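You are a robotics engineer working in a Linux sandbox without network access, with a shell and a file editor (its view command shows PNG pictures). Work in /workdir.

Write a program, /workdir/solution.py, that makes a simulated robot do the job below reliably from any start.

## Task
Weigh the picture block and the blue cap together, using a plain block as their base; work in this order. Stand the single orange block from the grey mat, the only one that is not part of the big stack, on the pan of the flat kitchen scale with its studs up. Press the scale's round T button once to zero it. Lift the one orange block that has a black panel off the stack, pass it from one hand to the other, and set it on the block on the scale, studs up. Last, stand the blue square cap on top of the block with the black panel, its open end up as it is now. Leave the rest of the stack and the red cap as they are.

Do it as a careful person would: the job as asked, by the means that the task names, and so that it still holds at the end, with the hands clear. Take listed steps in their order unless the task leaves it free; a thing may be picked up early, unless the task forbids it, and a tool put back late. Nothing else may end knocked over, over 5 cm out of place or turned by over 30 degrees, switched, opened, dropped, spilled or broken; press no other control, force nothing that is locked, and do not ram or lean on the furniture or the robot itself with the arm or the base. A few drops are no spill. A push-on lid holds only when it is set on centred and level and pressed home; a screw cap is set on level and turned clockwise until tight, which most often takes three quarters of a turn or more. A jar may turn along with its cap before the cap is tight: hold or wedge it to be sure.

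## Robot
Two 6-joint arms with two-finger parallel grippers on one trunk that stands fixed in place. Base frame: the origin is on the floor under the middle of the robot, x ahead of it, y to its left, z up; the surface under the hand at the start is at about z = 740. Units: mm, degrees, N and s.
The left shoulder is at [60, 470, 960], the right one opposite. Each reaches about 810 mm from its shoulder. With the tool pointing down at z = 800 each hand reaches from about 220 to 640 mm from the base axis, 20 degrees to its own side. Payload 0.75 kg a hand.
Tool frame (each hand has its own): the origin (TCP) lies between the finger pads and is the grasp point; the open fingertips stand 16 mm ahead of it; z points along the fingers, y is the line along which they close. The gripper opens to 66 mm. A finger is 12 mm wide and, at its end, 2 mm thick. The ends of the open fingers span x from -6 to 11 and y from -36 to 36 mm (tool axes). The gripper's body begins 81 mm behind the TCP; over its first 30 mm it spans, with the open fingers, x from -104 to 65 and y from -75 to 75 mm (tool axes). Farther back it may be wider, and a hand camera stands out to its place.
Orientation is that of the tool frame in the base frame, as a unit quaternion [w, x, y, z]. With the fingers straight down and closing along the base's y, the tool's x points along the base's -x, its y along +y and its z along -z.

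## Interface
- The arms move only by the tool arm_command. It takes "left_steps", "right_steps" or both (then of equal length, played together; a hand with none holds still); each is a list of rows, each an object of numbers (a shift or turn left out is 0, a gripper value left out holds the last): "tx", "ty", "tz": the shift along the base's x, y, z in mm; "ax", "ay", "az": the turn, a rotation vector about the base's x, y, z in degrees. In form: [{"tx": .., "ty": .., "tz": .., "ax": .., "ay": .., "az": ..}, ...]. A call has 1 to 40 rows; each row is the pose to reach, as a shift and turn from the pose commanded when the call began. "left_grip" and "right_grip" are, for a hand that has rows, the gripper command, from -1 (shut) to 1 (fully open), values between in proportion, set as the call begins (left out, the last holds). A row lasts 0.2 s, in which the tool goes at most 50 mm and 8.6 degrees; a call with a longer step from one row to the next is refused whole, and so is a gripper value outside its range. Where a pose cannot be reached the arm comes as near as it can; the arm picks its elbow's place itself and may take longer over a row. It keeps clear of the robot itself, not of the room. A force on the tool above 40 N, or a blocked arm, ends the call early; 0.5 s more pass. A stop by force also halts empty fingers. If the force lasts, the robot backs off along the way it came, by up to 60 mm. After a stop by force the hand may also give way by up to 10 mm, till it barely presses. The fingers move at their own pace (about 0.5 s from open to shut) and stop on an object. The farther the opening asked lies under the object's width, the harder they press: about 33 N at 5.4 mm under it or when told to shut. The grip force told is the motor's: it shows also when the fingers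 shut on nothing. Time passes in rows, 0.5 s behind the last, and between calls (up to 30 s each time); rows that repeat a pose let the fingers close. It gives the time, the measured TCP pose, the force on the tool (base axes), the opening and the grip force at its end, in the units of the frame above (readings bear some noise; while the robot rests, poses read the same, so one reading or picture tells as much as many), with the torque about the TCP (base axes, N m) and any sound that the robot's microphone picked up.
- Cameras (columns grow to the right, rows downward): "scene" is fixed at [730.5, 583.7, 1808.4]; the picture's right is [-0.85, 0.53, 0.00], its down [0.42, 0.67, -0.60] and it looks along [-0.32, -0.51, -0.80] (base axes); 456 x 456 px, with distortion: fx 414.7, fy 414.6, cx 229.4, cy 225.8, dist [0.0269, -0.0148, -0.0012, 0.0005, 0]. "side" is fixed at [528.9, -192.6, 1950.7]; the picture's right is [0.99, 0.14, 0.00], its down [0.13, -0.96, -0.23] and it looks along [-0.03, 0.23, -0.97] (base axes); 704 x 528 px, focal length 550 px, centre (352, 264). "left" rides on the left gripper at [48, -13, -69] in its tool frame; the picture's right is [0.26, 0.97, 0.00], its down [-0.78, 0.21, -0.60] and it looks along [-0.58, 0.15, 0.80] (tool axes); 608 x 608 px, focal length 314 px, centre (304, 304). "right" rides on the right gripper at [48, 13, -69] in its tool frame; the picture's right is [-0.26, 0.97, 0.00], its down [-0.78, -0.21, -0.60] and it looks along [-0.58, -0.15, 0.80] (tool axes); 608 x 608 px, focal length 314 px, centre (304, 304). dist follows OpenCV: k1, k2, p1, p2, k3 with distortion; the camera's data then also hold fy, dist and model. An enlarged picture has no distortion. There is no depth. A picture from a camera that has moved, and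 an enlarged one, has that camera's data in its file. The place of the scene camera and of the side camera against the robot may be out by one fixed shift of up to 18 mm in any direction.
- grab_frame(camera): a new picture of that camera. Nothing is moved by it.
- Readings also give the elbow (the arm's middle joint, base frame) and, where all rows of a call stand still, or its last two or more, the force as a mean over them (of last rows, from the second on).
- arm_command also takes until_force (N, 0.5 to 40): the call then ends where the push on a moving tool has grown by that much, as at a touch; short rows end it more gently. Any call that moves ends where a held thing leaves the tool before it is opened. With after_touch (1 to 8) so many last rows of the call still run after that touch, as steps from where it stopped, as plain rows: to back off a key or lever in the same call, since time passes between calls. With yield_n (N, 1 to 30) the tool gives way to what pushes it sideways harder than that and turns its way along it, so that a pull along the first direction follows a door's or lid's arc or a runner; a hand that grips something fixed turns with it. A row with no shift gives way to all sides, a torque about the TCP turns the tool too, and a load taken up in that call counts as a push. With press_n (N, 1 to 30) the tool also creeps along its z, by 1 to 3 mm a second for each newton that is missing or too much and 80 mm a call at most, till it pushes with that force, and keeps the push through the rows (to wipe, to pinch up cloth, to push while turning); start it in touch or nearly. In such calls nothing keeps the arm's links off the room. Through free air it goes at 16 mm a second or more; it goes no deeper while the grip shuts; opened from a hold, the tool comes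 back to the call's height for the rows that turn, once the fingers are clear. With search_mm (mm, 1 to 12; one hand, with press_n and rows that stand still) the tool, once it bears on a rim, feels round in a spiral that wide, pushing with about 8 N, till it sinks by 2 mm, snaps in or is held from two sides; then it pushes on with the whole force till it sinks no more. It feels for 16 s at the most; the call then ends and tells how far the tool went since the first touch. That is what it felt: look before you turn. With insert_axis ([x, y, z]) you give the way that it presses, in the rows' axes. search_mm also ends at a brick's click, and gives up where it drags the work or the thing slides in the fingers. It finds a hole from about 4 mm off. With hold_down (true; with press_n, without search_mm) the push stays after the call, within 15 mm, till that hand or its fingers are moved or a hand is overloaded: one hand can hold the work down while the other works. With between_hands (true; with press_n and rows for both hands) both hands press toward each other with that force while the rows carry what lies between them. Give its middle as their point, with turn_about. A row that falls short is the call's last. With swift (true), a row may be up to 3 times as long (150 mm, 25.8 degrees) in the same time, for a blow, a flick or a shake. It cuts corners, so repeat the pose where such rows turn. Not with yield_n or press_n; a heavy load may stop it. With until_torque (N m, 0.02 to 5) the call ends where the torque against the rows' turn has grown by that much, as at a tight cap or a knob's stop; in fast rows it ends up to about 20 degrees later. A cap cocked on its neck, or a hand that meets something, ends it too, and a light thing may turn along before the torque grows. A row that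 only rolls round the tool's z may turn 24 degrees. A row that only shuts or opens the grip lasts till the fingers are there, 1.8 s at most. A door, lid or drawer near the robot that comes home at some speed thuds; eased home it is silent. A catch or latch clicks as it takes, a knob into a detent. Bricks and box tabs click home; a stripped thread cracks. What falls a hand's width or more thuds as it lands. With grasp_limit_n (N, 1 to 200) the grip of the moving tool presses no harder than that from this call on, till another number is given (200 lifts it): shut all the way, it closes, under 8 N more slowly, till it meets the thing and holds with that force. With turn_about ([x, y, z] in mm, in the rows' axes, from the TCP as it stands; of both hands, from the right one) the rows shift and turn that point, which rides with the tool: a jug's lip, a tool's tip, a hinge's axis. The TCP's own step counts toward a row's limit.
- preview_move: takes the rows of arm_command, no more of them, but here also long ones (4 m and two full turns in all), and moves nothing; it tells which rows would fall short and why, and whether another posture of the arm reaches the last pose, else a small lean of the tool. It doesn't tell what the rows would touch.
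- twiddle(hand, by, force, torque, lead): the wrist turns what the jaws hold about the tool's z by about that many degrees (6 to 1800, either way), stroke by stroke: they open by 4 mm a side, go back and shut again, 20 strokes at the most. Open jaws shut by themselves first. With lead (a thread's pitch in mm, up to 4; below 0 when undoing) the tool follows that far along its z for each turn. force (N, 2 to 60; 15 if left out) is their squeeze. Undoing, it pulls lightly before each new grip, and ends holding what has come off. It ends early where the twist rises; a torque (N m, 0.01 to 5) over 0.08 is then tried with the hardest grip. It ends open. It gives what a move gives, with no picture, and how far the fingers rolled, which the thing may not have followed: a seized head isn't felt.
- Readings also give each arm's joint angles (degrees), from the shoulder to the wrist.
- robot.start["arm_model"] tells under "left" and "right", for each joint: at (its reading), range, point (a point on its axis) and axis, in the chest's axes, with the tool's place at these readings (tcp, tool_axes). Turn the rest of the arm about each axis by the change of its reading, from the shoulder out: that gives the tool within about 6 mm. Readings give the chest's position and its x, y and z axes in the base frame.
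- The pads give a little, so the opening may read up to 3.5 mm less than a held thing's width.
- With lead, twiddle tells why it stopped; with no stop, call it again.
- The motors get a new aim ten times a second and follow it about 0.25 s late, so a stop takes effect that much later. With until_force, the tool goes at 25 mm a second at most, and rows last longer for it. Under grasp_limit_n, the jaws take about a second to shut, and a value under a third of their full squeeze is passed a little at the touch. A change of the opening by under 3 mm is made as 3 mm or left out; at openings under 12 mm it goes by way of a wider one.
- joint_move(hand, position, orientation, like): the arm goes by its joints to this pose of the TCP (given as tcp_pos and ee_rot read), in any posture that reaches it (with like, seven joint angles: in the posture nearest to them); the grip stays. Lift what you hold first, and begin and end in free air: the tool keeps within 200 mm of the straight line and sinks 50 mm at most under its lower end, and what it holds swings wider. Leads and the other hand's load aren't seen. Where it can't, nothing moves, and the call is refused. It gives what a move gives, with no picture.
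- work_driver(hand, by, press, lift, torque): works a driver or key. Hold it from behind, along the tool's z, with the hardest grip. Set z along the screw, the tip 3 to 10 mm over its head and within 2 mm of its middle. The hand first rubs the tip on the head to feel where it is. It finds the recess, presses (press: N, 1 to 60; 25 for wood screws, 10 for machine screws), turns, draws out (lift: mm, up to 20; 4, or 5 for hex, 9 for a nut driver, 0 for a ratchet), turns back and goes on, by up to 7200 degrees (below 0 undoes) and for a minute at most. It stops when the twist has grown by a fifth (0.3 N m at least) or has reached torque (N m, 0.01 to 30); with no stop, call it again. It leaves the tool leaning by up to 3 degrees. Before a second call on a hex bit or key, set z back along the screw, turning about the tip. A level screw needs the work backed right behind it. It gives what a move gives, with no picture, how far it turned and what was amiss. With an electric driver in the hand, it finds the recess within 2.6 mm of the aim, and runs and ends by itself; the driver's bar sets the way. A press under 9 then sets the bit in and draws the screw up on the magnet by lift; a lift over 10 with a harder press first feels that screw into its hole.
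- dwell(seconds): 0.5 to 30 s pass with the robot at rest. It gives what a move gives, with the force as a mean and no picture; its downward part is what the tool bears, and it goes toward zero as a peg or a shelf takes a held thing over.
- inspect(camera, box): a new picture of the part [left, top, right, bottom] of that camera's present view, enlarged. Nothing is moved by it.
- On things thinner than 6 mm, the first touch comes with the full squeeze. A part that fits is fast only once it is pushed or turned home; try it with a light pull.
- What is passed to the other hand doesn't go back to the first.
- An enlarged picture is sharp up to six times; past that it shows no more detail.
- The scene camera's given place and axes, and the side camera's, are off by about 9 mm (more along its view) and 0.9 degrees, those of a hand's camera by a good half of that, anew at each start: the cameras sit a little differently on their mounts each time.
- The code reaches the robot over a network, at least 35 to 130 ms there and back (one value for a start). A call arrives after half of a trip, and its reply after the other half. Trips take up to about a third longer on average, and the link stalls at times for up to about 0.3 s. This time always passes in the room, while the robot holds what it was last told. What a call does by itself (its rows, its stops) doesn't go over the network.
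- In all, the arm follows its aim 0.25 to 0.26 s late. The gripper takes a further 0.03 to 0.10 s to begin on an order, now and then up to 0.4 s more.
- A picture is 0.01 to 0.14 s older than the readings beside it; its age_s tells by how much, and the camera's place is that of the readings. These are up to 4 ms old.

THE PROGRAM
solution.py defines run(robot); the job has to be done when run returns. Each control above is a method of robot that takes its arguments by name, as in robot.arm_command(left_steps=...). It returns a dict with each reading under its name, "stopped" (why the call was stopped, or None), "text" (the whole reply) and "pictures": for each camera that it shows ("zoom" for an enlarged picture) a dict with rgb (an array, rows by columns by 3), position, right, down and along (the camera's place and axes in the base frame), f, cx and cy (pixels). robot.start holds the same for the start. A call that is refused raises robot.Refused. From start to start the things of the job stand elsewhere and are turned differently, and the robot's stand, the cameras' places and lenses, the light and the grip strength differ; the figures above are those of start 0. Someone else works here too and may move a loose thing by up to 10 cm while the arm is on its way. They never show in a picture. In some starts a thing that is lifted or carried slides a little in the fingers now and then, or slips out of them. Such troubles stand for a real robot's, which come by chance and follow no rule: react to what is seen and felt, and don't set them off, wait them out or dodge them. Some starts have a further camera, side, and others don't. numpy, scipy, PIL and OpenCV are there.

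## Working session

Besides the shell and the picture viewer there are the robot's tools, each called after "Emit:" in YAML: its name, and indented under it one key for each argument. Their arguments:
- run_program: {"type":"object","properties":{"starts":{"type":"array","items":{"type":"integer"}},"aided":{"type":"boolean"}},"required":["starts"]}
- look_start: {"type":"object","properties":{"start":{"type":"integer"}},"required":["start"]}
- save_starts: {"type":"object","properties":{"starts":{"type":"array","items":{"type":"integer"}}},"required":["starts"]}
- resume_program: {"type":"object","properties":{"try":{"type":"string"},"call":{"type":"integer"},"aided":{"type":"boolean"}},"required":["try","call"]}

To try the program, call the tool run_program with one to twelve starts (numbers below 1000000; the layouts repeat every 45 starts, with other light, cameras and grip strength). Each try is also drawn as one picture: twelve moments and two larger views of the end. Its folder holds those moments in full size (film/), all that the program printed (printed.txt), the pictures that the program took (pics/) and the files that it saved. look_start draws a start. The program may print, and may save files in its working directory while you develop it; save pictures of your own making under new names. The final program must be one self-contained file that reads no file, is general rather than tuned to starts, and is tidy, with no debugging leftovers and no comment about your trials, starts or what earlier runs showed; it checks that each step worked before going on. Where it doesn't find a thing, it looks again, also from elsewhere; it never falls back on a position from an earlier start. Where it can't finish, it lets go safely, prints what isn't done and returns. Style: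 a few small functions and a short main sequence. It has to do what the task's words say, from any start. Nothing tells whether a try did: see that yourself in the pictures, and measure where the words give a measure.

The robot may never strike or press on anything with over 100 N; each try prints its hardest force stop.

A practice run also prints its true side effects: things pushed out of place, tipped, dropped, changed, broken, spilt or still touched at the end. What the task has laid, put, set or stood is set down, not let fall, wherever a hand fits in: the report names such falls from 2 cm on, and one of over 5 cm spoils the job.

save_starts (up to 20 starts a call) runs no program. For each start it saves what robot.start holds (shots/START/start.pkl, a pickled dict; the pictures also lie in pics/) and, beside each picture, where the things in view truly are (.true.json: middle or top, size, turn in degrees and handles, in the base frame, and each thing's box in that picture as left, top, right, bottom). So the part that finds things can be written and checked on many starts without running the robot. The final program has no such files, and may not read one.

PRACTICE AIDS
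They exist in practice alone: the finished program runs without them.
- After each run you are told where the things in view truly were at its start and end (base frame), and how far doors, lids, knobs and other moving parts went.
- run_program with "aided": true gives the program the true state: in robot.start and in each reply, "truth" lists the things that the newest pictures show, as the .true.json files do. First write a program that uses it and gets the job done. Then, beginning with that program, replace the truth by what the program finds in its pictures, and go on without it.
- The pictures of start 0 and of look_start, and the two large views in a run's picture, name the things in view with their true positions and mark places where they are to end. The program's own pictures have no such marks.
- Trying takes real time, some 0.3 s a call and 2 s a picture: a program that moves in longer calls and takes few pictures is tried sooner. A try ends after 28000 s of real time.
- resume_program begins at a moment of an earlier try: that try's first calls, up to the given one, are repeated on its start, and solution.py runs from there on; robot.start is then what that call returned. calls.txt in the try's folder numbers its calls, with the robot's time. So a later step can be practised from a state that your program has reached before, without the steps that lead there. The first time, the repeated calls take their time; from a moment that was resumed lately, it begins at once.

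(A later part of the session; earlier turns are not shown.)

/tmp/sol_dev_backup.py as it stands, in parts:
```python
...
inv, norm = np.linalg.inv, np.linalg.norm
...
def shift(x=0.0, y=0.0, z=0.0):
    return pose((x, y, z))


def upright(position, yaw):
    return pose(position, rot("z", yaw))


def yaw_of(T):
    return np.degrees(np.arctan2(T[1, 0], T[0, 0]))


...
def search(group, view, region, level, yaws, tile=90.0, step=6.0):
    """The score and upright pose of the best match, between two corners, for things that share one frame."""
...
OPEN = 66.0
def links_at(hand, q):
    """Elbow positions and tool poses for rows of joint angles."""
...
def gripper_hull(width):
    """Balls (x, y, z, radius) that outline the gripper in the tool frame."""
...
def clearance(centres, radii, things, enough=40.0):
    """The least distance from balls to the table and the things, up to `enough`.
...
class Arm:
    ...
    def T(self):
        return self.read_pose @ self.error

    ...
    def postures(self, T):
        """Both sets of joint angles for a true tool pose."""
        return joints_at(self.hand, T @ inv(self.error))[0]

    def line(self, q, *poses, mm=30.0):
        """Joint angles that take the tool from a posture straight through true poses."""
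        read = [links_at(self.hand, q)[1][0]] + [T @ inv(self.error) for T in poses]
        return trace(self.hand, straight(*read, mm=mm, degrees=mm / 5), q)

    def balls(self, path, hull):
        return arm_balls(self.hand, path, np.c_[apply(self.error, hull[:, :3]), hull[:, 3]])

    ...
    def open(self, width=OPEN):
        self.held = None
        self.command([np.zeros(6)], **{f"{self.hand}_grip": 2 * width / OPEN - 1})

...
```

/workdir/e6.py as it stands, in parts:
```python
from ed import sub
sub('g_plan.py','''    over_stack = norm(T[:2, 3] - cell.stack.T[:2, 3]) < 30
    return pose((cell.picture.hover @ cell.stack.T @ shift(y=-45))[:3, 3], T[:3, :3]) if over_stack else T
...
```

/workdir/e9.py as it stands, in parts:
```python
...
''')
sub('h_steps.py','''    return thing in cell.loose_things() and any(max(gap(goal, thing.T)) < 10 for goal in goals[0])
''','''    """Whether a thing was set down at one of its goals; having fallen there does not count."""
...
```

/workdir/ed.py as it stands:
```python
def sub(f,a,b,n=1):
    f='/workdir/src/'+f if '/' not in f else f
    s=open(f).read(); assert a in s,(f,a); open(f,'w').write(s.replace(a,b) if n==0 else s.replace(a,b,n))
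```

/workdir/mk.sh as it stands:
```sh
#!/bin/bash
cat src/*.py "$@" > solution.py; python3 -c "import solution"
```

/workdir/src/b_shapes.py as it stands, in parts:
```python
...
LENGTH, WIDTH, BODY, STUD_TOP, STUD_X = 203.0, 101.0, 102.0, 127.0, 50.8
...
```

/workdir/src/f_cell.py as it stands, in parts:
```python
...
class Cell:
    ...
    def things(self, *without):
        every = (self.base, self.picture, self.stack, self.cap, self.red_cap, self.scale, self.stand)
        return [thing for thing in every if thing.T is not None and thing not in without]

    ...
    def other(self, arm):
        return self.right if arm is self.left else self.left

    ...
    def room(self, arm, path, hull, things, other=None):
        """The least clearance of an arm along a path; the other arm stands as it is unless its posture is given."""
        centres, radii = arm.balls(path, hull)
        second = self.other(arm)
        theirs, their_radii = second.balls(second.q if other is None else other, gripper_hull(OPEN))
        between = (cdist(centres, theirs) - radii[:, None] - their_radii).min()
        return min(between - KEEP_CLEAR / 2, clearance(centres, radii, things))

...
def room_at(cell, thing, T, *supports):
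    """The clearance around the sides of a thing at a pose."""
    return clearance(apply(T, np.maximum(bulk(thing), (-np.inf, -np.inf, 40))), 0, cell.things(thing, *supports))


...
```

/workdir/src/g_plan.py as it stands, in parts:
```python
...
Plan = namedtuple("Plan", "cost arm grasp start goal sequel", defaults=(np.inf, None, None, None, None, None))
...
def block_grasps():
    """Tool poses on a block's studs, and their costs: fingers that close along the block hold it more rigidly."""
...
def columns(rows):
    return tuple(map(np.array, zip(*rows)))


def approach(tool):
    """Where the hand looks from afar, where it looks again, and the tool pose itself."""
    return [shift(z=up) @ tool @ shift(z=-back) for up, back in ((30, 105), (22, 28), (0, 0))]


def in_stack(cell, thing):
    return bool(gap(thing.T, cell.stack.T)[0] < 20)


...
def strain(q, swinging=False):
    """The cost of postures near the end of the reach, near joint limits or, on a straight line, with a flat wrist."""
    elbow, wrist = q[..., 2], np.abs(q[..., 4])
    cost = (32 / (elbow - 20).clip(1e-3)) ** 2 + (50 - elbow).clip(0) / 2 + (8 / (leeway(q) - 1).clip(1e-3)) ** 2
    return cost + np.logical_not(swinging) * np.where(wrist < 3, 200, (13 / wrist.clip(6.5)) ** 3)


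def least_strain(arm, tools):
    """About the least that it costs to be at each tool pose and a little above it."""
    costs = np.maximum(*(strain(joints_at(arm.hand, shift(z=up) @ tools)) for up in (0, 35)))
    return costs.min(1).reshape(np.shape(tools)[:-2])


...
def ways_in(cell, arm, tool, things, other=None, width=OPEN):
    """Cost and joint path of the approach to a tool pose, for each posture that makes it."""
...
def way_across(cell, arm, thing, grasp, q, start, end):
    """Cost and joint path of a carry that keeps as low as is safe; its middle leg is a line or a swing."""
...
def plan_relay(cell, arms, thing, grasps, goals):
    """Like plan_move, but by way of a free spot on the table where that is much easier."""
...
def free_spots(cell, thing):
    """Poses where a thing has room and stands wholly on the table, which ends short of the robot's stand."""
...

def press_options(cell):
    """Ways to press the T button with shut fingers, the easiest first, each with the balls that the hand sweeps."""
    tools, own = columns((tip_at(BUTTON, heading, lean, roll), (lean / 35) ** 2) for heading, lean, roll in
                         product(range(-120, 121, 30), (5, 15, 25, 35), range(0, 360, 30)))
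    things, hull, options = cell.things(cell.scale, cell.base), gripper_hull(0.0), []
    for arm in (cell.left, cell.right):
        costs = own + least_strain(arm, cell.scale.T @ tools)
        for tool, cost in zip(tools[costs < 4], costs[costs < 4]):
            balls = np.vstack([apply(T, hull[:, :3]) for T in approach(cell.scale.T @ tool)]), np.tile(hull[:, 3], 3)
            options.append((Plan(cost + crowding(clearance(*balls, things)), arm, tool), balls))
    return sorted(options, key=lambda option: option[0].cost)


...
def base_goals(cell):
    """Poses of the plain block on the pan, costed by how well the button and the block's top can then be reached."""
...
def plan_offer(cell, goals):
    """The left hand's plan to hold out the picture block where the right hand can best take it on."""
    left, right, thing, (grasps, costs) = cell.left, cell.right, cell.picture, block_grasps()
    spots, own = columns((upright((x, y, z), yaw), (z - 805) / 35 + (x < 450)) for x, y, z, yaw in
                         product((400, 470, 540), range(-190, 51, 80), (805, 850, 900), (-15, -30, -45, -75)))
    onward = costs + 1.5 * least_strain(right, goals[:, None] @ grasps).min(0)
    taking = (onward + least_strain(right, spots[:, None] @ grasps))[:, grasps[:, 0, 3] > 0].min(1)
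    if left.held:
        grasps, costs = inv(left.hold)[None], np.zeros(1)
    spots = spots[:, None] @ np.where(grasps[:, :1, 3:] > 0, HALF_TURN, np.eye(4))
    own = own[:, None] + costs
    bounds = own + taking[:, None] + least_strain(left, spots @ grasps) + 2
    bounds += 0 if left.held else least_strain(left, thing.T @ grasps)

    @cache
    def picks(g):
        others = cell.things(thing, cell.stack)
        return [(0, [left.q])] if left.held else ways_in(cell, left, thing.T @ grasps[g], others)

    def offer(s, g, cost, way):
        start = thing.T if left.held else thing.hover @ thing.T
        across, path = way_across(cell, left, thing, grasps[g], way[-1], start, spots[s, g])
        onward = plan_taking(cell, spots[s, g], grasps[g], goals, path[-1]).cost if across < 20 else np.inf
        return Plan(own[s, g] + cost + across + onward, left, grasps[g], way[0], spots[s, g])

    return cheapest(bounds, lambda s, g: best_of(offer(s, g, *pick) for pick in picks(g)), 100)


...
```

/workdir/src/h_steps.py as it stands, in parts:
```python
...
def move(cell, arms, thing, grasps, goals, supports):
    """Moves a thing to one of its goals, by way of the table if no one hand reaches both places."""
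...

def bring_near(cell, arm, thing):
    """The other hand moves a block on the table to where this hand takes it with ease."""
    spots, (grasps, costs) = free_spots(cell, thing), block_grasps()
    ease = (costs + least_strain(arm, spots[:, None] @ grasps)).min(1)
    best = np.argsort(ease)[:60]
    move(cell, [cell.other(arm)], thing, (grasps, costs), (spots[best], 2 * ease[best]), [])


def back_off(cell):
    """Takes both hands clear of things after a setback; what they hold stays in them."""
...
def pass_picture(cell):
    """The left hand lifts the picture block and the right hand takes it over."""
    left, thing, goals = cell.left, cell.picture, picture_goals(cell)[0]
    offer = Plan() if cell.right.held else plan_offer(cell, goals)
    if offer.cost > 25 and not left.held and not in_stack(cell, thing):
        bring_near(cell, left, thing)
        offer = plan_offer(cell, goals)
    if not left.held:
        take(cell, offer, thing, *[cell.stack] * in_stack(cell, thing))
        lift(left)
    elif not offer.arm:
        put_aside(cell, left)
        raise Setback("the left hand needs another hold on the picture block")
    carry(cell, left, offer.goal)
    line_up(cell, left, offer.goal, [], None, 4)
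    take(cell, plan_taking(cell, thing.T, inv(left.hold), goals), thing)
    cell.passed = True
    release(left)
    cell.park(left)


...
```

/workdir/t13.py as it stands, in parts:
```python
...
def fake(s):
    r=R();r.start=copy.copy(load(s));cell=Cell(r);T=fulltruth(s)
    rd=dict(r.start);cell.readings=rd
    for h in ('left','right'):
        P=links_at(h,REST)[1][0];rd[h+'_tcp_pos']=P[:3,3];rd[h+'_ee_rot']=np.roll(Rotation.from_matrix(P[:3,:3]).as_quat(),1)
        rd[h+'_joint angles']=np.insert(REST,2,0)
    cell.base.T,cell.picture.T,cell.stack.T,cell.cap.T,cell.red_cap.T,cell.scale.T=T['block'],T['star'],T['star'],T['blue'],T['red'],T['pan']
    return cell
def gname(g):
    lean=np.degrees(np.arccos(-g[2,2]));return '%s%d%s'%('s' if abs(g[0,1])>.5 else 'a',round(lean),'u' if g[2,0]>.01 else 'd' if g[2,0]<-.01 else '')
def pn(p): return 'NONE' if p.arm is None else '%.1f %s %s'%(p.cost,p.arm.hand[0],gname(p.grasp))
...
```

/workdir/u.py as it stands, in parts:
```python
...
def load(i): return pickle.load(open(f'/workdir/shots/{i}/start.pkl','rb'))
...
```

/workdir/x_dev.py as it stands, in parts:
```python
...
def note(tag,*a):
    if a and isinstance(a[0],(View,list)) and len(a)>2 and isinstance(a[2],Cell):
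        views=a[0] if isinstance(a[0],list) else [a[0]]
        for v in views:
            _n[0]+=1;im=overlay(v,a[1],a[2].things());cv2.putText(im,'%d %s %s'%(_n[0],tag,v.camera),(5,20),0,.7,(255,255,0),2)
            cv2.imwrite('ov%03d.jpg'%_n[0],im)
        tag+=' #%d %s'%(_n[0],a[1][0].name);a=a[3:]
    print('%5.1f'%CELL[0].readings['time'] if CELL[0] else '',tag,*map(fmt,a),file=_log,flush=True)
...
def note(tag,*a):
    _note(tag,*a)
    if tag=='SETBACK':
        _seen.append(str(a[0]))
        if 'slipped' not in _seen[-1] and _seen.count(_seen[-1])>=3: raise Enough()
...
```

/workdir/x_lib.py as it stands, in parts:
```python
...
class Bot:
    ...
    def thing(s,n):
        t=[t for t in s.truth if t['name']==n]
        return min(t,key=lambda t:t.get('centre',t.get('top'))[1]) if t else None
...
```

View /workdir/v/a.png

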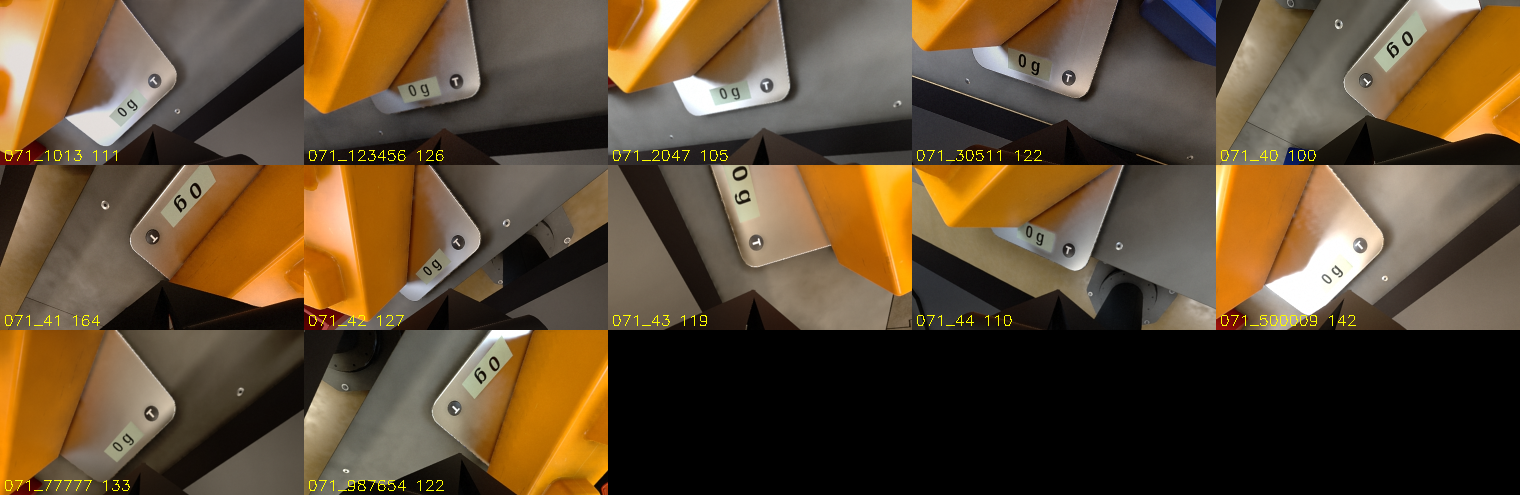

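```bash
cd /workdir && cat > t42.py <<'E'
from t13 import *
c=fake(39)
c.base.T=upright((403,178,759),-144+90);c.picture.T=upright((708,140,740),-3)
print(c.stack.T[:3,3],yaw_of(c.stack.T))
grasps,costs=block_grasps()
for arm in (c.left,c.right):
  for g,k in zip(grasps,costs):
    tool=c.picture.T@g;ls=least_strain(arm,tool)
    if ls>100: continue
    afar,*closer=approach(tool)
    o=''
    for q in arm.postures(afar):
        path=arm.line(q,*closer)
        o+=' | strain %.1f room %.0f'%(strain(path).max(),c.room(arm,path,gripper_hull(OPEN),c.things(c.picture)))+str([(t.name,int(clearance(*arm.balls(path,gripper_hull(OPEN)),[t]))) for t in (c.base,c.stack,c.red_cap)])+str(path[-1].astype(int))
    print(arm.hand,gname(g),int(g[0,3]),'%.1f'%ls,o)
G=c.base.T@shift(z=BODY);GG=np.array([G,G@upright((0,0,0),180)]);t0=time.time();p=plan_offer(c,GG);print(pn(p),time.time()-t0)
E
python3 t42.py
```

```text
[744. 283. 899.] -3.0000000000000004
left a70d -55 0.6  | strain 0.6 room 2[('plain block', 2), ('stack', 39), ('red cap', 40)][ -38   50   74  107   34 -123] | strain 0.6 room 2[('plain block', 2), ('stack', 39), ('red cap', 40)][-38  50  74 -72 -34  56]
left a55d -52 0.7  | strain 0.7 room 39[('plain block', 39), ('stack', 39), ('red cap', 40)][-36  49  66  63  30 -81] | strain 0.7 room 39[('plain block', 39), ('stack', 39), ('red cap', 40)][ -36   49   66 -116  -30   98]
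left a40d -48 3.6  | strain 2.0 room 39[('plain block', 40), ('stack', 39), ('red cap', 40)][-34  54  49  28  44 -45] | strain 2.0 room 39[('plain block', 40), ('stack', 39), ('red cap', 40)][ -34   54   49 -151  -44  134]
left a70u -58 0.6  | strain 0.6 room -35[('plain block', -34), ('stack', 39), ('red cap', 40)][-38  51  75 108  34  53] | strain 0.6 room -35[('plain block', -34), ('stack', 39), ('red cap', 40)][ -38   51   75  -71  -34 -126]
left a55u -57 0.7  | strain 0.7 room -15[('plain block', -14), ('stack', 39), ('red cap', 40)][-36  49  68  66  29  95] | strain 0.7 room -15[('plain block', -14), ('stack', 39), ('red cap', 40)][ -36   49   68 -113  -29  -84]
left a40u -55 1.3  | strain 1.2 room 11[('plain block', 10), ('stack', 39), ('red cap', 40)][-34  52  52  29  42 132] | strain 1.2 room 11[('plain block', 10), ('stack', 39), ('red cap', 40)][ -34   52   52 -150  -42  -47]
48.6 l a70d 12.948257207870483
```

```bash
cd /workdir && cat > t43.py <<'E'
import glob,re,pickle
out=[]
for f in sorted(glob.glob('runs/0[3-7]*/log.txt')):
    s=int(re.search(r'start(\d+)',f).group(1))
    for l in open(f):
        if 'SETBACK the picture block slipped' in l:
            m=re.search(r'star block \(([-\d. ]+)\) ([-\d.]+) (\S+?)\)',l);b=re.search(r'\(block \(([-\d.]+) ([-\d.]+) 82[01].00\) ([-\d.]+)',l)
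            if m and b:
                p=list(map(float,m.group(1).split()));hand='left' if 'left hand' in l else 'right'
                out.append((f[5:-8],s%45,hand,p,float(m.group(2)),m.group(3),[float(x) for x in b.groups()]))
for o in out: print(o)
pickle.dump(out,open('falls.pkl','wb'))
E
python3 t43.py
```

```text
('041_start28', 28, 'left', [756.0, 51.0, 790.0], 117.0, '90', [364.0, 151.0, 20.0])
('041_start48', 3, 'left', [694.0, 235.0, 962.0], -93.0, '0', [360.0, -55.0, 10.0])
('041_start48', 3, 'left', [493.0, 29.0, 813.0], -141.0, '12', [348.0, -57.0, 15.0])
('041_start57', 12, 'left', [710.0, 43.0, 790.0], 72.0, '90', [330.0, 49.0, 40.0])
('041_start62', 17, 'left', [674.0, 44.0, 790.0], 85.0, '90', [360.0, -22.0, 10.0])
('041_start63', 18, 'left', [728.0, 136.0, 790.0], 91.0, '90', [402.0, 8.0, 7.0])
('044_start12', 12, 'left', [707.0, -136.0, 790.0], 71.0, '90', [329.0, 64.0, 40.0])
('044_start13', 13, 'left', [630.0, -90.0, 803.0], -170.0, '0', [409.0, 178.0, -180.0])
('044_start25', 25, 'left', [711.0, 152.0, 803.0], -107.0, '0', [409.0, 242.0, 171.0])
('049_start0', 0, 'left', [691.0, 20.0, 803.0], -135.0, '0', [410.0, -28.0, -171.0])
('049_start0', 0, 'left', [682.0, 34.0, 803.0], -134.0, '0', [410.0, -28.0, -171.0])
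('049_start25', 25, 'left', [765.0, 206.0, 802.0], 68.0, '137', [417.0, 242.0, 161.0])
('049_start70', 25, 'left', [618.0, -22.0, 803.0], -142.0, '0', [417.0, 239.0, 170.0])
('050_start25', 25, 'left', [565.0, -54.0, 803.0], -146.0, '0', [408.0, 241.0, 171.0])
('050_start25', 25, 'left', [553.0, -28.0, 803.0], -143.0, '0', [408.0, 241.0, 171.0])
('051_start97', 7, 'left', [703.0, 85.0, 803.0], -100.0, '0', [408.0, 196.0, 170.0])
('051_start97', 7, 'left', [535.0, -153.0, 803.0], -153.0, '0', [408.0, 196.0, 170.0])
('052_start100', 10, 'left', [694.0, -27.0, 790.0], 107.0, '90', [360.0, 147.0, -150.0])
('052_start103', 13, 'left', [739.0, 234.0, 962.0], -93.0, '0', [397.0, 192.0, 160.0])
('054_start115', 25, 'right', [468.0, -116.0, 803.0], 151.0, '0', [398.0, 253.0, 160.0])
('054_start25', 25, 'left', [743.0, 379.0, 962.0], -93.0, '0', [408.0, 243.0, 161.0])
('057_start53', 8, 'left', [745.0, 233.0, 962.0], -92.0, '0', [368.0, 0.0, -171.0])
('060_start172', 37, 'left', [410.0, -192.0, 803.0], -172.0, '0', [376.0, 199.0, -180.0])
('060_start37', 37, 'left', [770.0, 246.0, 803.0], -77.0, '0', [378.0, 197.0, 180.0])
('060_start37', 37, 'left', [752.0, 237.0, 803.0], -81.0, '0', [378.0, 197.0, 180.0])
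('065_start115', 25, 'right', [498.0, -233.0, 803.0], 150.0, '0', [408.0, 254.0, 160.0])
('066_start160', 25, 'left', [744.0, 385.0, 962.0], -93.0, '0', [398.0, 254.0, 160.0])
('067_start185', 5, 'left', [743.0, 234.0, 962.0], -93.0, '0', [398.0, 88.0, 30.0])
('067_start186', 6, 'left', [695.0, 232.0, 962.0], -92.0, '0', [368.0, -91.0, 10.0])
('068_start156', 21, 'left', [591.0, 39.0, 803.0], -117.0, '0', [349.0, 83.0, -150.0])
('068_start193', 13, 'left', [742.0, 236.0, 962.0], -93.0, '0', [406.0, 189.0, -180.0])
('070_start213', 33, 'left', [741.0, 281.0, 962.0], -92.0, '0', [372.0, 49.0, -160.0])
('070_start214', 34, 'left', [746.0, 280.0, 962.0], -93.0, '0', [345.0, 53.0, 20.0])
```

```bash
cd /workdir && python3 - <<'E'
from ed import sub
sub('g_plan.py','''    own = own[:, None] + costs
    bounds = own + taking[:, None] + least_strain(left, spots @ grasps) + 2
    bounds += 0 if left.held else least_strain(left, thing.T @ grasps)

    @cache
    def picks(g):
        others = cell.things(thing, cell.stack)
        return [(0, [left.q])] if left.held else ways_in(cell, left, thing.T @ grasps[g], others)

''','''    own, others = own[:, None] + costs, cell.things(thing, *[cell.stack] * in_stack(cell, thing))
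    picks = [[(0, [left.q])] if left.held else ways_in(cell, left, thing.T @ grasp, others) for grasp in grasps]
    bounds = own + taking[:, None] + least_strain(left, spots @ grasps) + 2
    bounds += [min((cost for cost, _ in ways), default=np.inf) for ways in picks]

''')
sub('g_plan.py','for pick in picks(g)), 100)','for pick in picks[g]), 100)')
sub('h_steps.py','''    """The other hand moves a block on the table to where this hand takes it with ease."""''','''    """Moves a block on the table, with either hand, to where this hand takes it with ease."""''')
sub('h_steps.py','''    move(cell, [cell.other(arm)], thing, (grasps, costs), (spots[best], 2 * ease[best]), [])''','''    move(cell, [cell.left, cell.right], thing, (grasps, costs), (spots[best], 2 * ease[best]), [])''')
E
cat > t44.py <<'E'
from t13 import *
import pickle
def trial(c,tag):
    G=c.base.T@shift(z=BODY);GG=np.array([G,G@upright((0,0,0),180)]);t0=time.time();p=plan_offer(c,GG)
    o=tag+' %s %d: offer %s'%(c.picture.T[:2,3].astype(int),yaw_of(c.picture.T),pn(p))
    if p.cost>25:
        spots,(grasps,costs)=free_spots(c,c.picture),block_grasps()
        ease=(costs+least_strain(c.left,spots[:,None]@grasps)).min(1);best=np.argsort(ease)[:60]
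        r=plan_relay(c,[c.left,c.right],c.picture,(grasps,costs),(spots[best],2*ease[best]));o+=' | near '+pn(r)+(' via' if r.sequel else '')
        if r.arm:
            c.picture.T=(r.sequel or r).goal;o+=' %s then '%c.picture.T[:2,3].astype(int)+pn(plan_offer(c,GG))
    print(o,'(%.0fs)'%(time.time()-t0),flush=True)
if __name__=='__main__':
    F=[('x',39,'left',[708,140,803],-93,'0',[403,178,-144])]+[f for f in pickle.load(open('falls.pkl','rb')) if f[2]=='left' and f[3][2]==803 and f[5]=='0']
    for f in F[int(sys.argv[1])::2]:
        c=fake(f[1]);c.base.T=upright((*f[6][:2],759),f[6][2]+90);c.picture.T=upright((*f[3][:2],740),f[4]+90)
        trial(c,'%2d'%f[1])
E
(timeout 570 python3 t44.py 0 > o1.txt 2>&1 &) ; timeout 570 python3 t44.py 1 > o2.txt 2>&1; sleep 30; cat o1.txt o2.txt
```

```text
39 [708 140] -3: offer 12.0 l a55d (4s)
25 [711 152] -17: offer 15.9 l a70d (6s)
 0 [682  34] -43: offer 17.4 l a40u (3s)
25 [565 -54] -56: offer 16.6 l a55d (3s)
 7 [703  85] -9: offer 9.5 l a70d (1s)
37 [ 410 -192] -82: offer 11.2 l a55d (4s)
37 [752 237] 9: offer 9.4 l a70d (4s)
13 [630 -90] -80: offer NONE | near 7.3 r s45u [ 279 -200] then 9.2 l a70u (14s)
 0 [691  20] -45: offer 11.4 l a55d (3s)
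25 [618 -22] -52: offer 16.6 l a70d (4s)
25 [553 -28] -53: offer 17.4 l a40d (2s)
 7 [ 535 -153] -63: offer 9.3 l a70d (1s)
37 [770 246] 13: offer 9.8 l a70u (11s)
21 [591  39] -27: offer 11.4 l a55d (4s)
```

```bash
cd /workdir && cat > t45.py <<'E'
from t44 import *
for s in map(int,sys.argv[1:]):
    rng=np.random.default_rng(s)
    c=fake(s);p=plan_relay(c,[c.left,c.right],c.base,block_grasps(),base_goals(c));c.base.T=(p.sequel or p).goal
    G=c.base.T@shift(z=BODY);GG=np.array([G,G@upright((0,0,0),180)]);t0=time.time();p=plan_offer(c,GG)
    print('%2d regular'%s,pn(p),zs(c,p),p.goal[:3,3].astype(int),'(%.0fs)'%(time.time()-t0),flush=True)
    q=p.arm.line(p.start,*approach(c.picture.T@p.grasp)[1:])[-1]
    k,path=way_across(c,p.arm,c.picture,p.grasp,q,c.picture.hover@c.picture.T,p.goal)
    P=links_at('left',path)[1]@inv(p.grasp);n=0
    for _ in range(200):
        T=P[rng.integers(len(P))];T=upright((*(T[:2,3]+rng.normal(0,25,2)),740),yaw_of(T)+rng.normal(0,15))
        if room_at(c,c.picture,T)<3: continue
        c.picture.T=T;trial(c,'%2d   '%s);n+=1
        if n==5: break
E
(python3 t45.py $(seq 0 2 38) > o1.txt 2>&1 &) ; python3 t45.py $(seq 1 2 39) > o2.txt 2>&1; sleep 60; grep -h regular o1.txt o2.txt | sort -n; grep -hc offer o1.txt o2.txt; grep -hE "near|Error|offer (2[0-9])" o1.txt o2.txt | sort -n
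```

```text
Still running in the background as job /tmp/bash_jobs.1000/3f05888a14f8 (pid 17342).
```

```bash
cd /workdir; pgrep -f t45.py; grep -h regular o1.txt o2.txt | sort -n; grep -hc offer o1.txt o2.txt; grep -hE "near|Error|offer (2[0-9])" o1.txt o2.txt | sort -n
```

```text
17349
 0 regular 10.1 l a70u  z[159 227 216 195 165 130] [540 -30 850] (31s)
 1 regular 9.3 l a70u  z[159 228 138  63  49  47  57] [ 470 -190  805] (12s)
 2 regular 9.4 l a70u  z[159 228 200 164 122  76] [ 470 -190  805] (20s)
 3 regular 6.3 l a70u  z[159 228  78  61  53  54  65] [ 540 -110  805] (7s)
 4 regular 9.3 l a70u  z[159 228 223 205 175 136] [ 540 -110  850] (33s)
 5 regular 10.1 l a70u  z[159 229 226 206 169 120] [ 540 -110  850] (33s)
 6 regular 6.3 l a70u  z[159 228  78  61  53  54  65] [ 540 -110  805] (6s)
 7 regular 8.6 l a70u  z[159 228 139  69  59  57  63] [ 470 -190  805] (3s)
 8 regular 9.4 l a70u  z[159 226 204 171 126  75] [ 540 -110  805] (26s)
 9 regular 9.4 l a70u  z[159 228 223 205 175 136] [ 540 -110  850] (34s)
10 regular 9.7 l a70u  z[159 228 196 154 105  65] [ 470 -190  805] (20s)
11 regular 9.9 l a70d  z[158 229 154  76  71  66] [470 -30 805] (11s)
12 regular 6.9 l a70u  z[159 228  79  62  54  57] [ 540 -110  805] (8s)
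13 regular 11.2 l a70u  z[159 228 227 214 187 147 109] [ 470 -190  850] (12s)
14 regular 6.3 l a70u  z[159 228  78  61  53  54  65] [ 540 -110  805] (7s)
15 regular 7.2 l a70u  z[159 228  79  62  54  57] [ 540 -110  805] (7s)
16 regular 8.1 l a70u  z[159 228 199  78  71  65] [ 540 -110  805] (8s)
17 regular 9.4 l a70u  z[159 228 223 205 175 136] [ 540 -110  850] (32s)
18 regular 8.6 l a70u  z[159 228  79  62  54  57] [ 540 -110  805] (16s)
19 regular 10.2 l a55u  z[158 228 103 113 128 105  65] [540 -30 805] (6s)
20 regular 10.3 l a70u  z[159 229 226 206 169 120] [ 540 -110  850] (39s)
21 regular 9.4 l a70u  z[159 225 203 176 148 120] [ 470 -110  850] (33s)
22 regular 6.6 l a70u  z[159 228  78  61  53  54  65] [ 540 -110  805] (10s)
23 regular 9.3 l a70u  z[159 228 223 205 175 136] [ 540 -110  850] (32s)
24 regular 10.5 l a70u  z[159 226 204 171 126  75] [ 540 -110  805] (24s)
25 regular 13.1 l a55u  z[158 228 103 109 124 107  64] [ 470 -110  805] (2s)
26 regular 9.3 l a70u  z[159 226 204 171 126  75] [ 540 -110  805] (23s)
27 regular 11.0 l a70u  z[159 228 228 229 229 199] [ 470 -190  850] (40s)
28 regular 10.2 l a55u  z[158 228 103 113 128 105  65] [540 -30 805] (6s)
29 regular 10.0 l a70u  z[159 228  79  67  65  74  94] [540  50 850] (36s)
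30 regular 7.2 l a70u  z[159 228  78  61  53  54  65] [ 540 -110  805] (10s)
31 regular 6.6 l a70u  z[159 228  78  61  53  54  65] [ 540 -110  805] (12s)
32 regular 9.7 l a70u  z[159 228 209 179 149 119] [ 470 -110  850] (24s)
33 regular 7.4 l a70u  z[159 228  79  62  54  57] [ 540 -110  805] (9s)
34 regular 6.9 l a70u  z[159 228  79  62  54  57] [ 540 -110  805] (8s)
35 regular 9.3 l a70u  z[159 228 201 168 129  87] [ 540 -110  805] (28s)
36 regular 6.3 l a70u  z[159 228  78  61  53  54  65] [ 540 -110  805] (7s)
37 regular 15.8 l a55d  z[159 228 187 150 115  81] [ 400 -190  805] (3s)
38 regular 9.3 l a70u  z[159 228 201 168 129  87] [ 540 -110  805] (26s)
100
91
 2    [ 506 -167] -103: offer NONE | near 4.1 r s30u [475 -40] then 12.3 l s60u (60s)
 3    [677 125] -6: offer NONE | near NONE (2s)
 4    [ 596 -157] -58: offer 50.5 l a70u | near 6.2 r s45d [550   0] then 6.9 l s45u (4s)
 5    [ 543 -117] -82: offer 20.3 l a55u (7s)
 5    [ 557 -120] -65: offer NONE | near 8.2 r s60d [579   0] then 19.0 l a55u (107s)
 5    [641 -81] -69: offer NONE | near 7.2 r s45d [579   0] then 19.0 l a55u (80s)
 5    [768  98] -15: offer NONE | near NONE (2s)
 6    [721 -18] -16: offer NONE | near NONE (1s)
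 7    [ 477 -196] -88: offer NONE | near 3.2 r s15u [429 -80] then 6.7 l s45u (5s)
 8    [685 102] -32: offer NONE | near NONE (2s)
 9    [621 -94] -84: offer NONE | near 6.3 r s45u [550   0] then 5.7 l a70u (7s)
 9    [703 -12] -16: offer 25.3 l a70u | near 20.3 l a70u via [550   0] then 5.7 l a70u (18s)
10    [ 441 -182] -102: offer NONE | near 4.5 r s15u [ 475 -120] then 35.7 l s60d (36s)
11    [676  63] 9: offer 29.0 l a70d | near 18.3 l s60d via [550  80] then 14.0 l s45d (25s)
13    [ 587 -165] -43: offer 43.9 l a70d | near 6.1 r s30u [ 429 -160] then NONE (8s)
13    [721 -52] -16: offer NONE | near NONE (2s)
13    [776 105] -15: offer NONE | near NONE (2s)
15    [ 572 -138] -85: offer NONE | near 7.1 r s45d [579   0] then 7.9 l a70u (63s)
15    [788 156] -11: offer NONE | near NONE (1s)
16    [731  78] 5: offer NONE | near NONE (2s)
17    [ 643 -131] -28: offer NONE | near 8.2 r s45d [550 -40] then 8.5 l a55u (31s)
17    [628 -94] -75: offer NONE | near 6.0 r s45d [550   0] then 8.2 l s45d (4s)
17    [663 -90] -10: offer NONE | near 10.4 r s60u via [550   0] then 8.2 l s45d (33s)
18    [778 133] -14: offer NONE | near NONE (2s)
20    [ 543 -125] -91: offer NONE | near 5.5 r s30u [ 504 -120] then NONE (5s)
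21    [720  38] 10: offer NONE | near NONE (1s)
22    [720  37] 8: offer NONE | near NONE (1s)
23    [ 524 -107] -95: offer NONE | near 5.9 r a70u [550   0] then 6.8 l s45u (3s)
23    [ 652 -117] -36: offer NONE | near 5.3 r s60u [550  40] then NONE (49s)
24    [666 -42] -64: offer 22.5 l a70d (5s)
24    [683 -74] -53: offer NONE | near 10.1 r s60u via [ 429 -160] then 45.6 l s60d (31s)
24    [748  61] -24: offer NONE | near NONE (1s)
25    [727 274] -3: offer 26.2 l a70d | near 15.3 l a70d via [354 -40] then 8.7 l s30u (17s)
26    [ 568 -134] -102: offer NONE | near 7.9 r s45d [579   0] then 9.8 l a55u (39s)
26    [756  30] -32: offer NONE | near NONE (1s)
27    [ 480 -222] -39: offer 58.6 l a70d | near 7.7 r s15d [ 504 -120] then NONE (49s)
27    [ 494 -247] -41: offer NONE | near 8.0 r a70u [579 -40] then 37.1 l s60d (57s)
27    [ 548 -119] -39: offer NONE | near 9.5 r s45d [579 -40] then 26.5 l a70d (44s)
29    [800 132] -8: offer 54.9 l a70d | near 31.2 l a70d via [ 279 -120] then 10.8 l a70u (50s)
31    [631 -94] -27: offer 21.7 l a70d (3s)
33    [ 557 -101] -47: offer 23.2 l a40d (4s)
33    [635 -72] -78: offer NONE | near 6.9 r s45u [579   0] then 5.1 l a70u (6s)
35    [ 544 -147] -39: offer NONE | near 7.1 r s45d [550 -40] then 6.3 l a70u (16s)
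36    [ 570 -109] -84: offer NONE | near 5.6 r s45d [550   0] then 7.7 l s45d (4s)
37    [607 -44] -93: offer 20.7 l s60d (2s)
```

```bash
cd /workdir && sleep 45; cat o1.txt o2.txt > mc_near1.txt; python3 - <<'E'
from ed import sub
sub('g_plan.py','''def press_options(cell):''','''def handy_spots(cell, arm, thing):
    """Free spots, with costs, where a hand can take a block from one end: the best hold for passing it on."""
    spots, (grasps, costs) = free_spots(cell, thing), block_grasps()
    endwise = np.abs(grasps[:, 0, 1]) < 0.5
    tools, costs = spots[:, None] @ grasps[endwise], costs[endwise]
    bounds, goals = costs + least_strain(arm, tools), []
    for s, g in zip(*np.unravel_index(np.argsort(bounds, axis=None)[:200], bounds.shape)):
        ways = ways_in(cell, arm, tools[s, g], cell.things(thing))
        goals.append((spots[s], 2 * (costs[g] + min((cost for cost, _ in ways), default=np.inf))))
    return columns(sorted(goals, key=lambda goal: goal[1])[:100])


def press_options(cell):''')
sub('h_steps.py','''def bring_near(cell, arm, thing):
    """Moves a block on the table, with either hand, to where this hand takes it with ease."""
    spots, (grasps, costs) = free_spots(cell, thing), block_grasps()
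    ease = (costs + least_strain(arm, spots[:, None] @ grasps)).min(1)
    best = np.argsort(ease)[:60]
    move(cell, [cell.left, cell.right], thing, (grasps, costs), (spots[best], 2 * ease[best]), [])


''','')
sub('h_steps.py','''        bring_near(cell, left, thing)
''','''        move(cell, [left, cell.right], thing, block_grasps(), handy_spots(cell, left, thing), [])
''')
s=open('t44.py').read()
a=s.index('        spots,(grasps');b=s.index(";o+=' | near '")
s=s[:a]+"        r=plan_relay(c,[c.left,c.right],c.picture,block_grasps(),handy_spots(c,c.left,c.picture))"+s[b:]
open('t44.py','w').write(s)
E
cat > t46.py <<'E'
from t44 import *
import re
L=[l for l in open('mc_near1.txt') if 'near' in l and 'near NONE' not in l]
L.sort(key=lambda l:int(l[:2]));B={}
for l in L[int(sys.argv[1])*len(L)//2:(int(sys.argv[1])+1)*len(L)//2]:
    s,x,y,yaw=map(int,re.findall(r'-?\d+',l)[:4]);c=fake(s)
    if s not in B:
        p=plan_relay(c,[c.left,c.right],c.base,block_grasps(),base_goals(c));B[s]=(p.sequel or p).goal
    c.base.T=B[s];c.picture.T=upright((x,y,740),yaw);trial(c,'%2d'%s)
E
(python3 t46.py 0 > o1.txt 2>&1 &) ; python3 t46.py 1 > o2.txt 2>&1; sleep 30; cat o1.txt o2.txt
```

```text
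 2 [ 506 -167] -103: offer NONE | near 9.1 r s30u [475 -80] then 7.5 l a55u (48s)
 4 [ 596 -157] -58: offer 34.0 l a70u | near 7.3 r s30d [550 -40] then 5.7 l a70u (4s)
 5 [641 -81] -69: offer NONE | near 18.6 r s45u [579   0] then 19.0 l a55u (78s)
 5 [ 557 -120] -65: offer NONE | near 18.2 r s60d [579   0] then 19.0 l a55u (96s)
 7 [ 477 -196] -88: offer NONE | near 8.7 r s30u [ 279 -240] then 7.9 l a70d (4s)
 9 [703 -12] -15: offer 24.5 l a70u (7s)
 9 [621 -94] -84: offer NONE | near 7.7 r s45u [550   0] then 5.7 l a70u (6s)
10 [ 441 -182] -102: offer NONE | near 8.8 r s45u [550 -40] then 7.1 l a70u (9s)
11 [676  63] 9: offer 23.8 l a70d (1s)
13 [ 587 -165] -43: offer 40.9 l a70d | near 6.9 r s30u [ 279 -200] then 9.1 l a70u (17s)
15 [ 572 -138] -85: offer NONE | near 9.6 r s60d [579  80] then 4.9 l a70u (53s)
17 [628 -94] -75: offer NONE | near 10.7 r s45u [550 -40] then 8.5 l a55u (5s)
17 [ 643 -131] -28: offer NONE | near 11.5 r s45d [550   0] then 8.1 l a55u (26s)
17 [663 -90] -9: offer NONE | near 15.6 r s60u via [550   0] then 8.1 l a55u (46s)
20 [ 543 -125] -91: offer NONE | near 15.2 r s15d [ 504 -160] then 11.9 l a55d (6s)
23 [ 652 -117] -36: offer NONE | near 7.7 r s45d [550 -40] then 5.4 l a70u (32s)
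23 [ 524 -107] -95: offer NONE | near 7.2 r s30d [550 -40] then 5.4 l a70u (7s)
24 [683 -74] -53: offer NONE | near 17.0 r s60u [ 504 -160] then 13.0 l a70d (9s)
25 [727 274] -3: offer 21.3 l a70d (1s)
26 [ 568 -134] -102: offer NONE | near 13.1 r s30u via [579  80] then 4.9 l a70u (38s)
27 [ 548 -119] -39: offer NONE | near 22.1 r s30d via [579   0] then 12.3 l a55u (54s)
27 [ 480 -222] -39: offer 58.6 l a70d | near 19.9 r s45d [579   0] then 12.3 l a55u (66s)
27 [ 494 -247] -40: offer NONE | near 19.9 r s45d [579   0] then 12.3 l a55u (53s)
29 [800 132] -8: offer 41.6 l a70u | near 27.2 l a70u via [ 279 -160] then 10.2 l a70u (54s)
33 [635 -72] -78: offer NONE | near 7.6 r s45u [579   0] then 5.1 l a70u (7s)
35 [ 544 -147] -39: offer NONE | near 9.0 r s45u [550   0] then 5.3 l a70u (6s)
36 [ 570 -109] -84: offer NONE | near 7.2 r s45d [550  40] then 5.7 l a70u (8s)
39    [730 106] -25: offer 25.9 l a70d | near 18.7 l a55d via [579  80] then 16.5 l s60d (82s)
39    [607   5] -64: offer 9.5 l a55u (7s)
```

```bash
cd /workdir && cat x_drop.py; ls runs/071_start123456/pics | head -30
```

```text
# development only: lets go of a carried thing once, part of the way along a carry
import random
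_carry=carry;_dropped=set()
def carry(cell,arm,end):
    key=(arm.held.name,arm.hand) if arm.held is cell.picture else arm.held.name
    if key in _dropped or key not in DROP: return _carry(cell,arm,end)
    _dropped.add(key)
    cost,path=way_across(cell,arm,arm.held,inv(arm.hold),arm.q,arm.held.T,end)
    if path is None: raise Setback('no way')
    path=sweep(*path,degrees=2.5);f=random.uniform(*DROP[key])
    arm.follow(path[:max(2,int(len(path)*f))])
    note('DROP',key,f,arm.held.T[:3,3])
    arm.command([np.zeros(6)],**{arm.hand+'_grip':1})
    arm.command([np.zeros(6)],**{arm.hand+'_grip':-1})
    note('not dropped?')
000_left.json
000_left.png
000_right.json
000_right.png
000_scene.json
000_scene.png
000_side.json
000_side.png
007_side.json
007_side.png
008_scene.json
008_scene.png
012_left.json
012_left.png
017_right.json
017_right.png
019_scene.json
019_scene.png
020_side.json
020_side.png
024_left.json
024_left.png
029_right.json
029_right.png
035_right.json
035_right.png
039_right.json
039_right.png
054_zoom.json
054_zoom.png
```

```bash
cd /workdir && cat > x_d2.py <<'E'
DROP={('picture block','left'):(0.45,0.95)}
_po=plan_offer;_forced=[random.random()<0.4]
def plan_offer(cell,goals):
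    if _dropped and not _forced[0] and not cell.left.held:
        _forced[0]=True;note('FORCED near');return Plan()
    return _po(cell,goals)
E
./mk.sh x_dev.py x_drop.py x_d2.py
```

```text
(no output)
```

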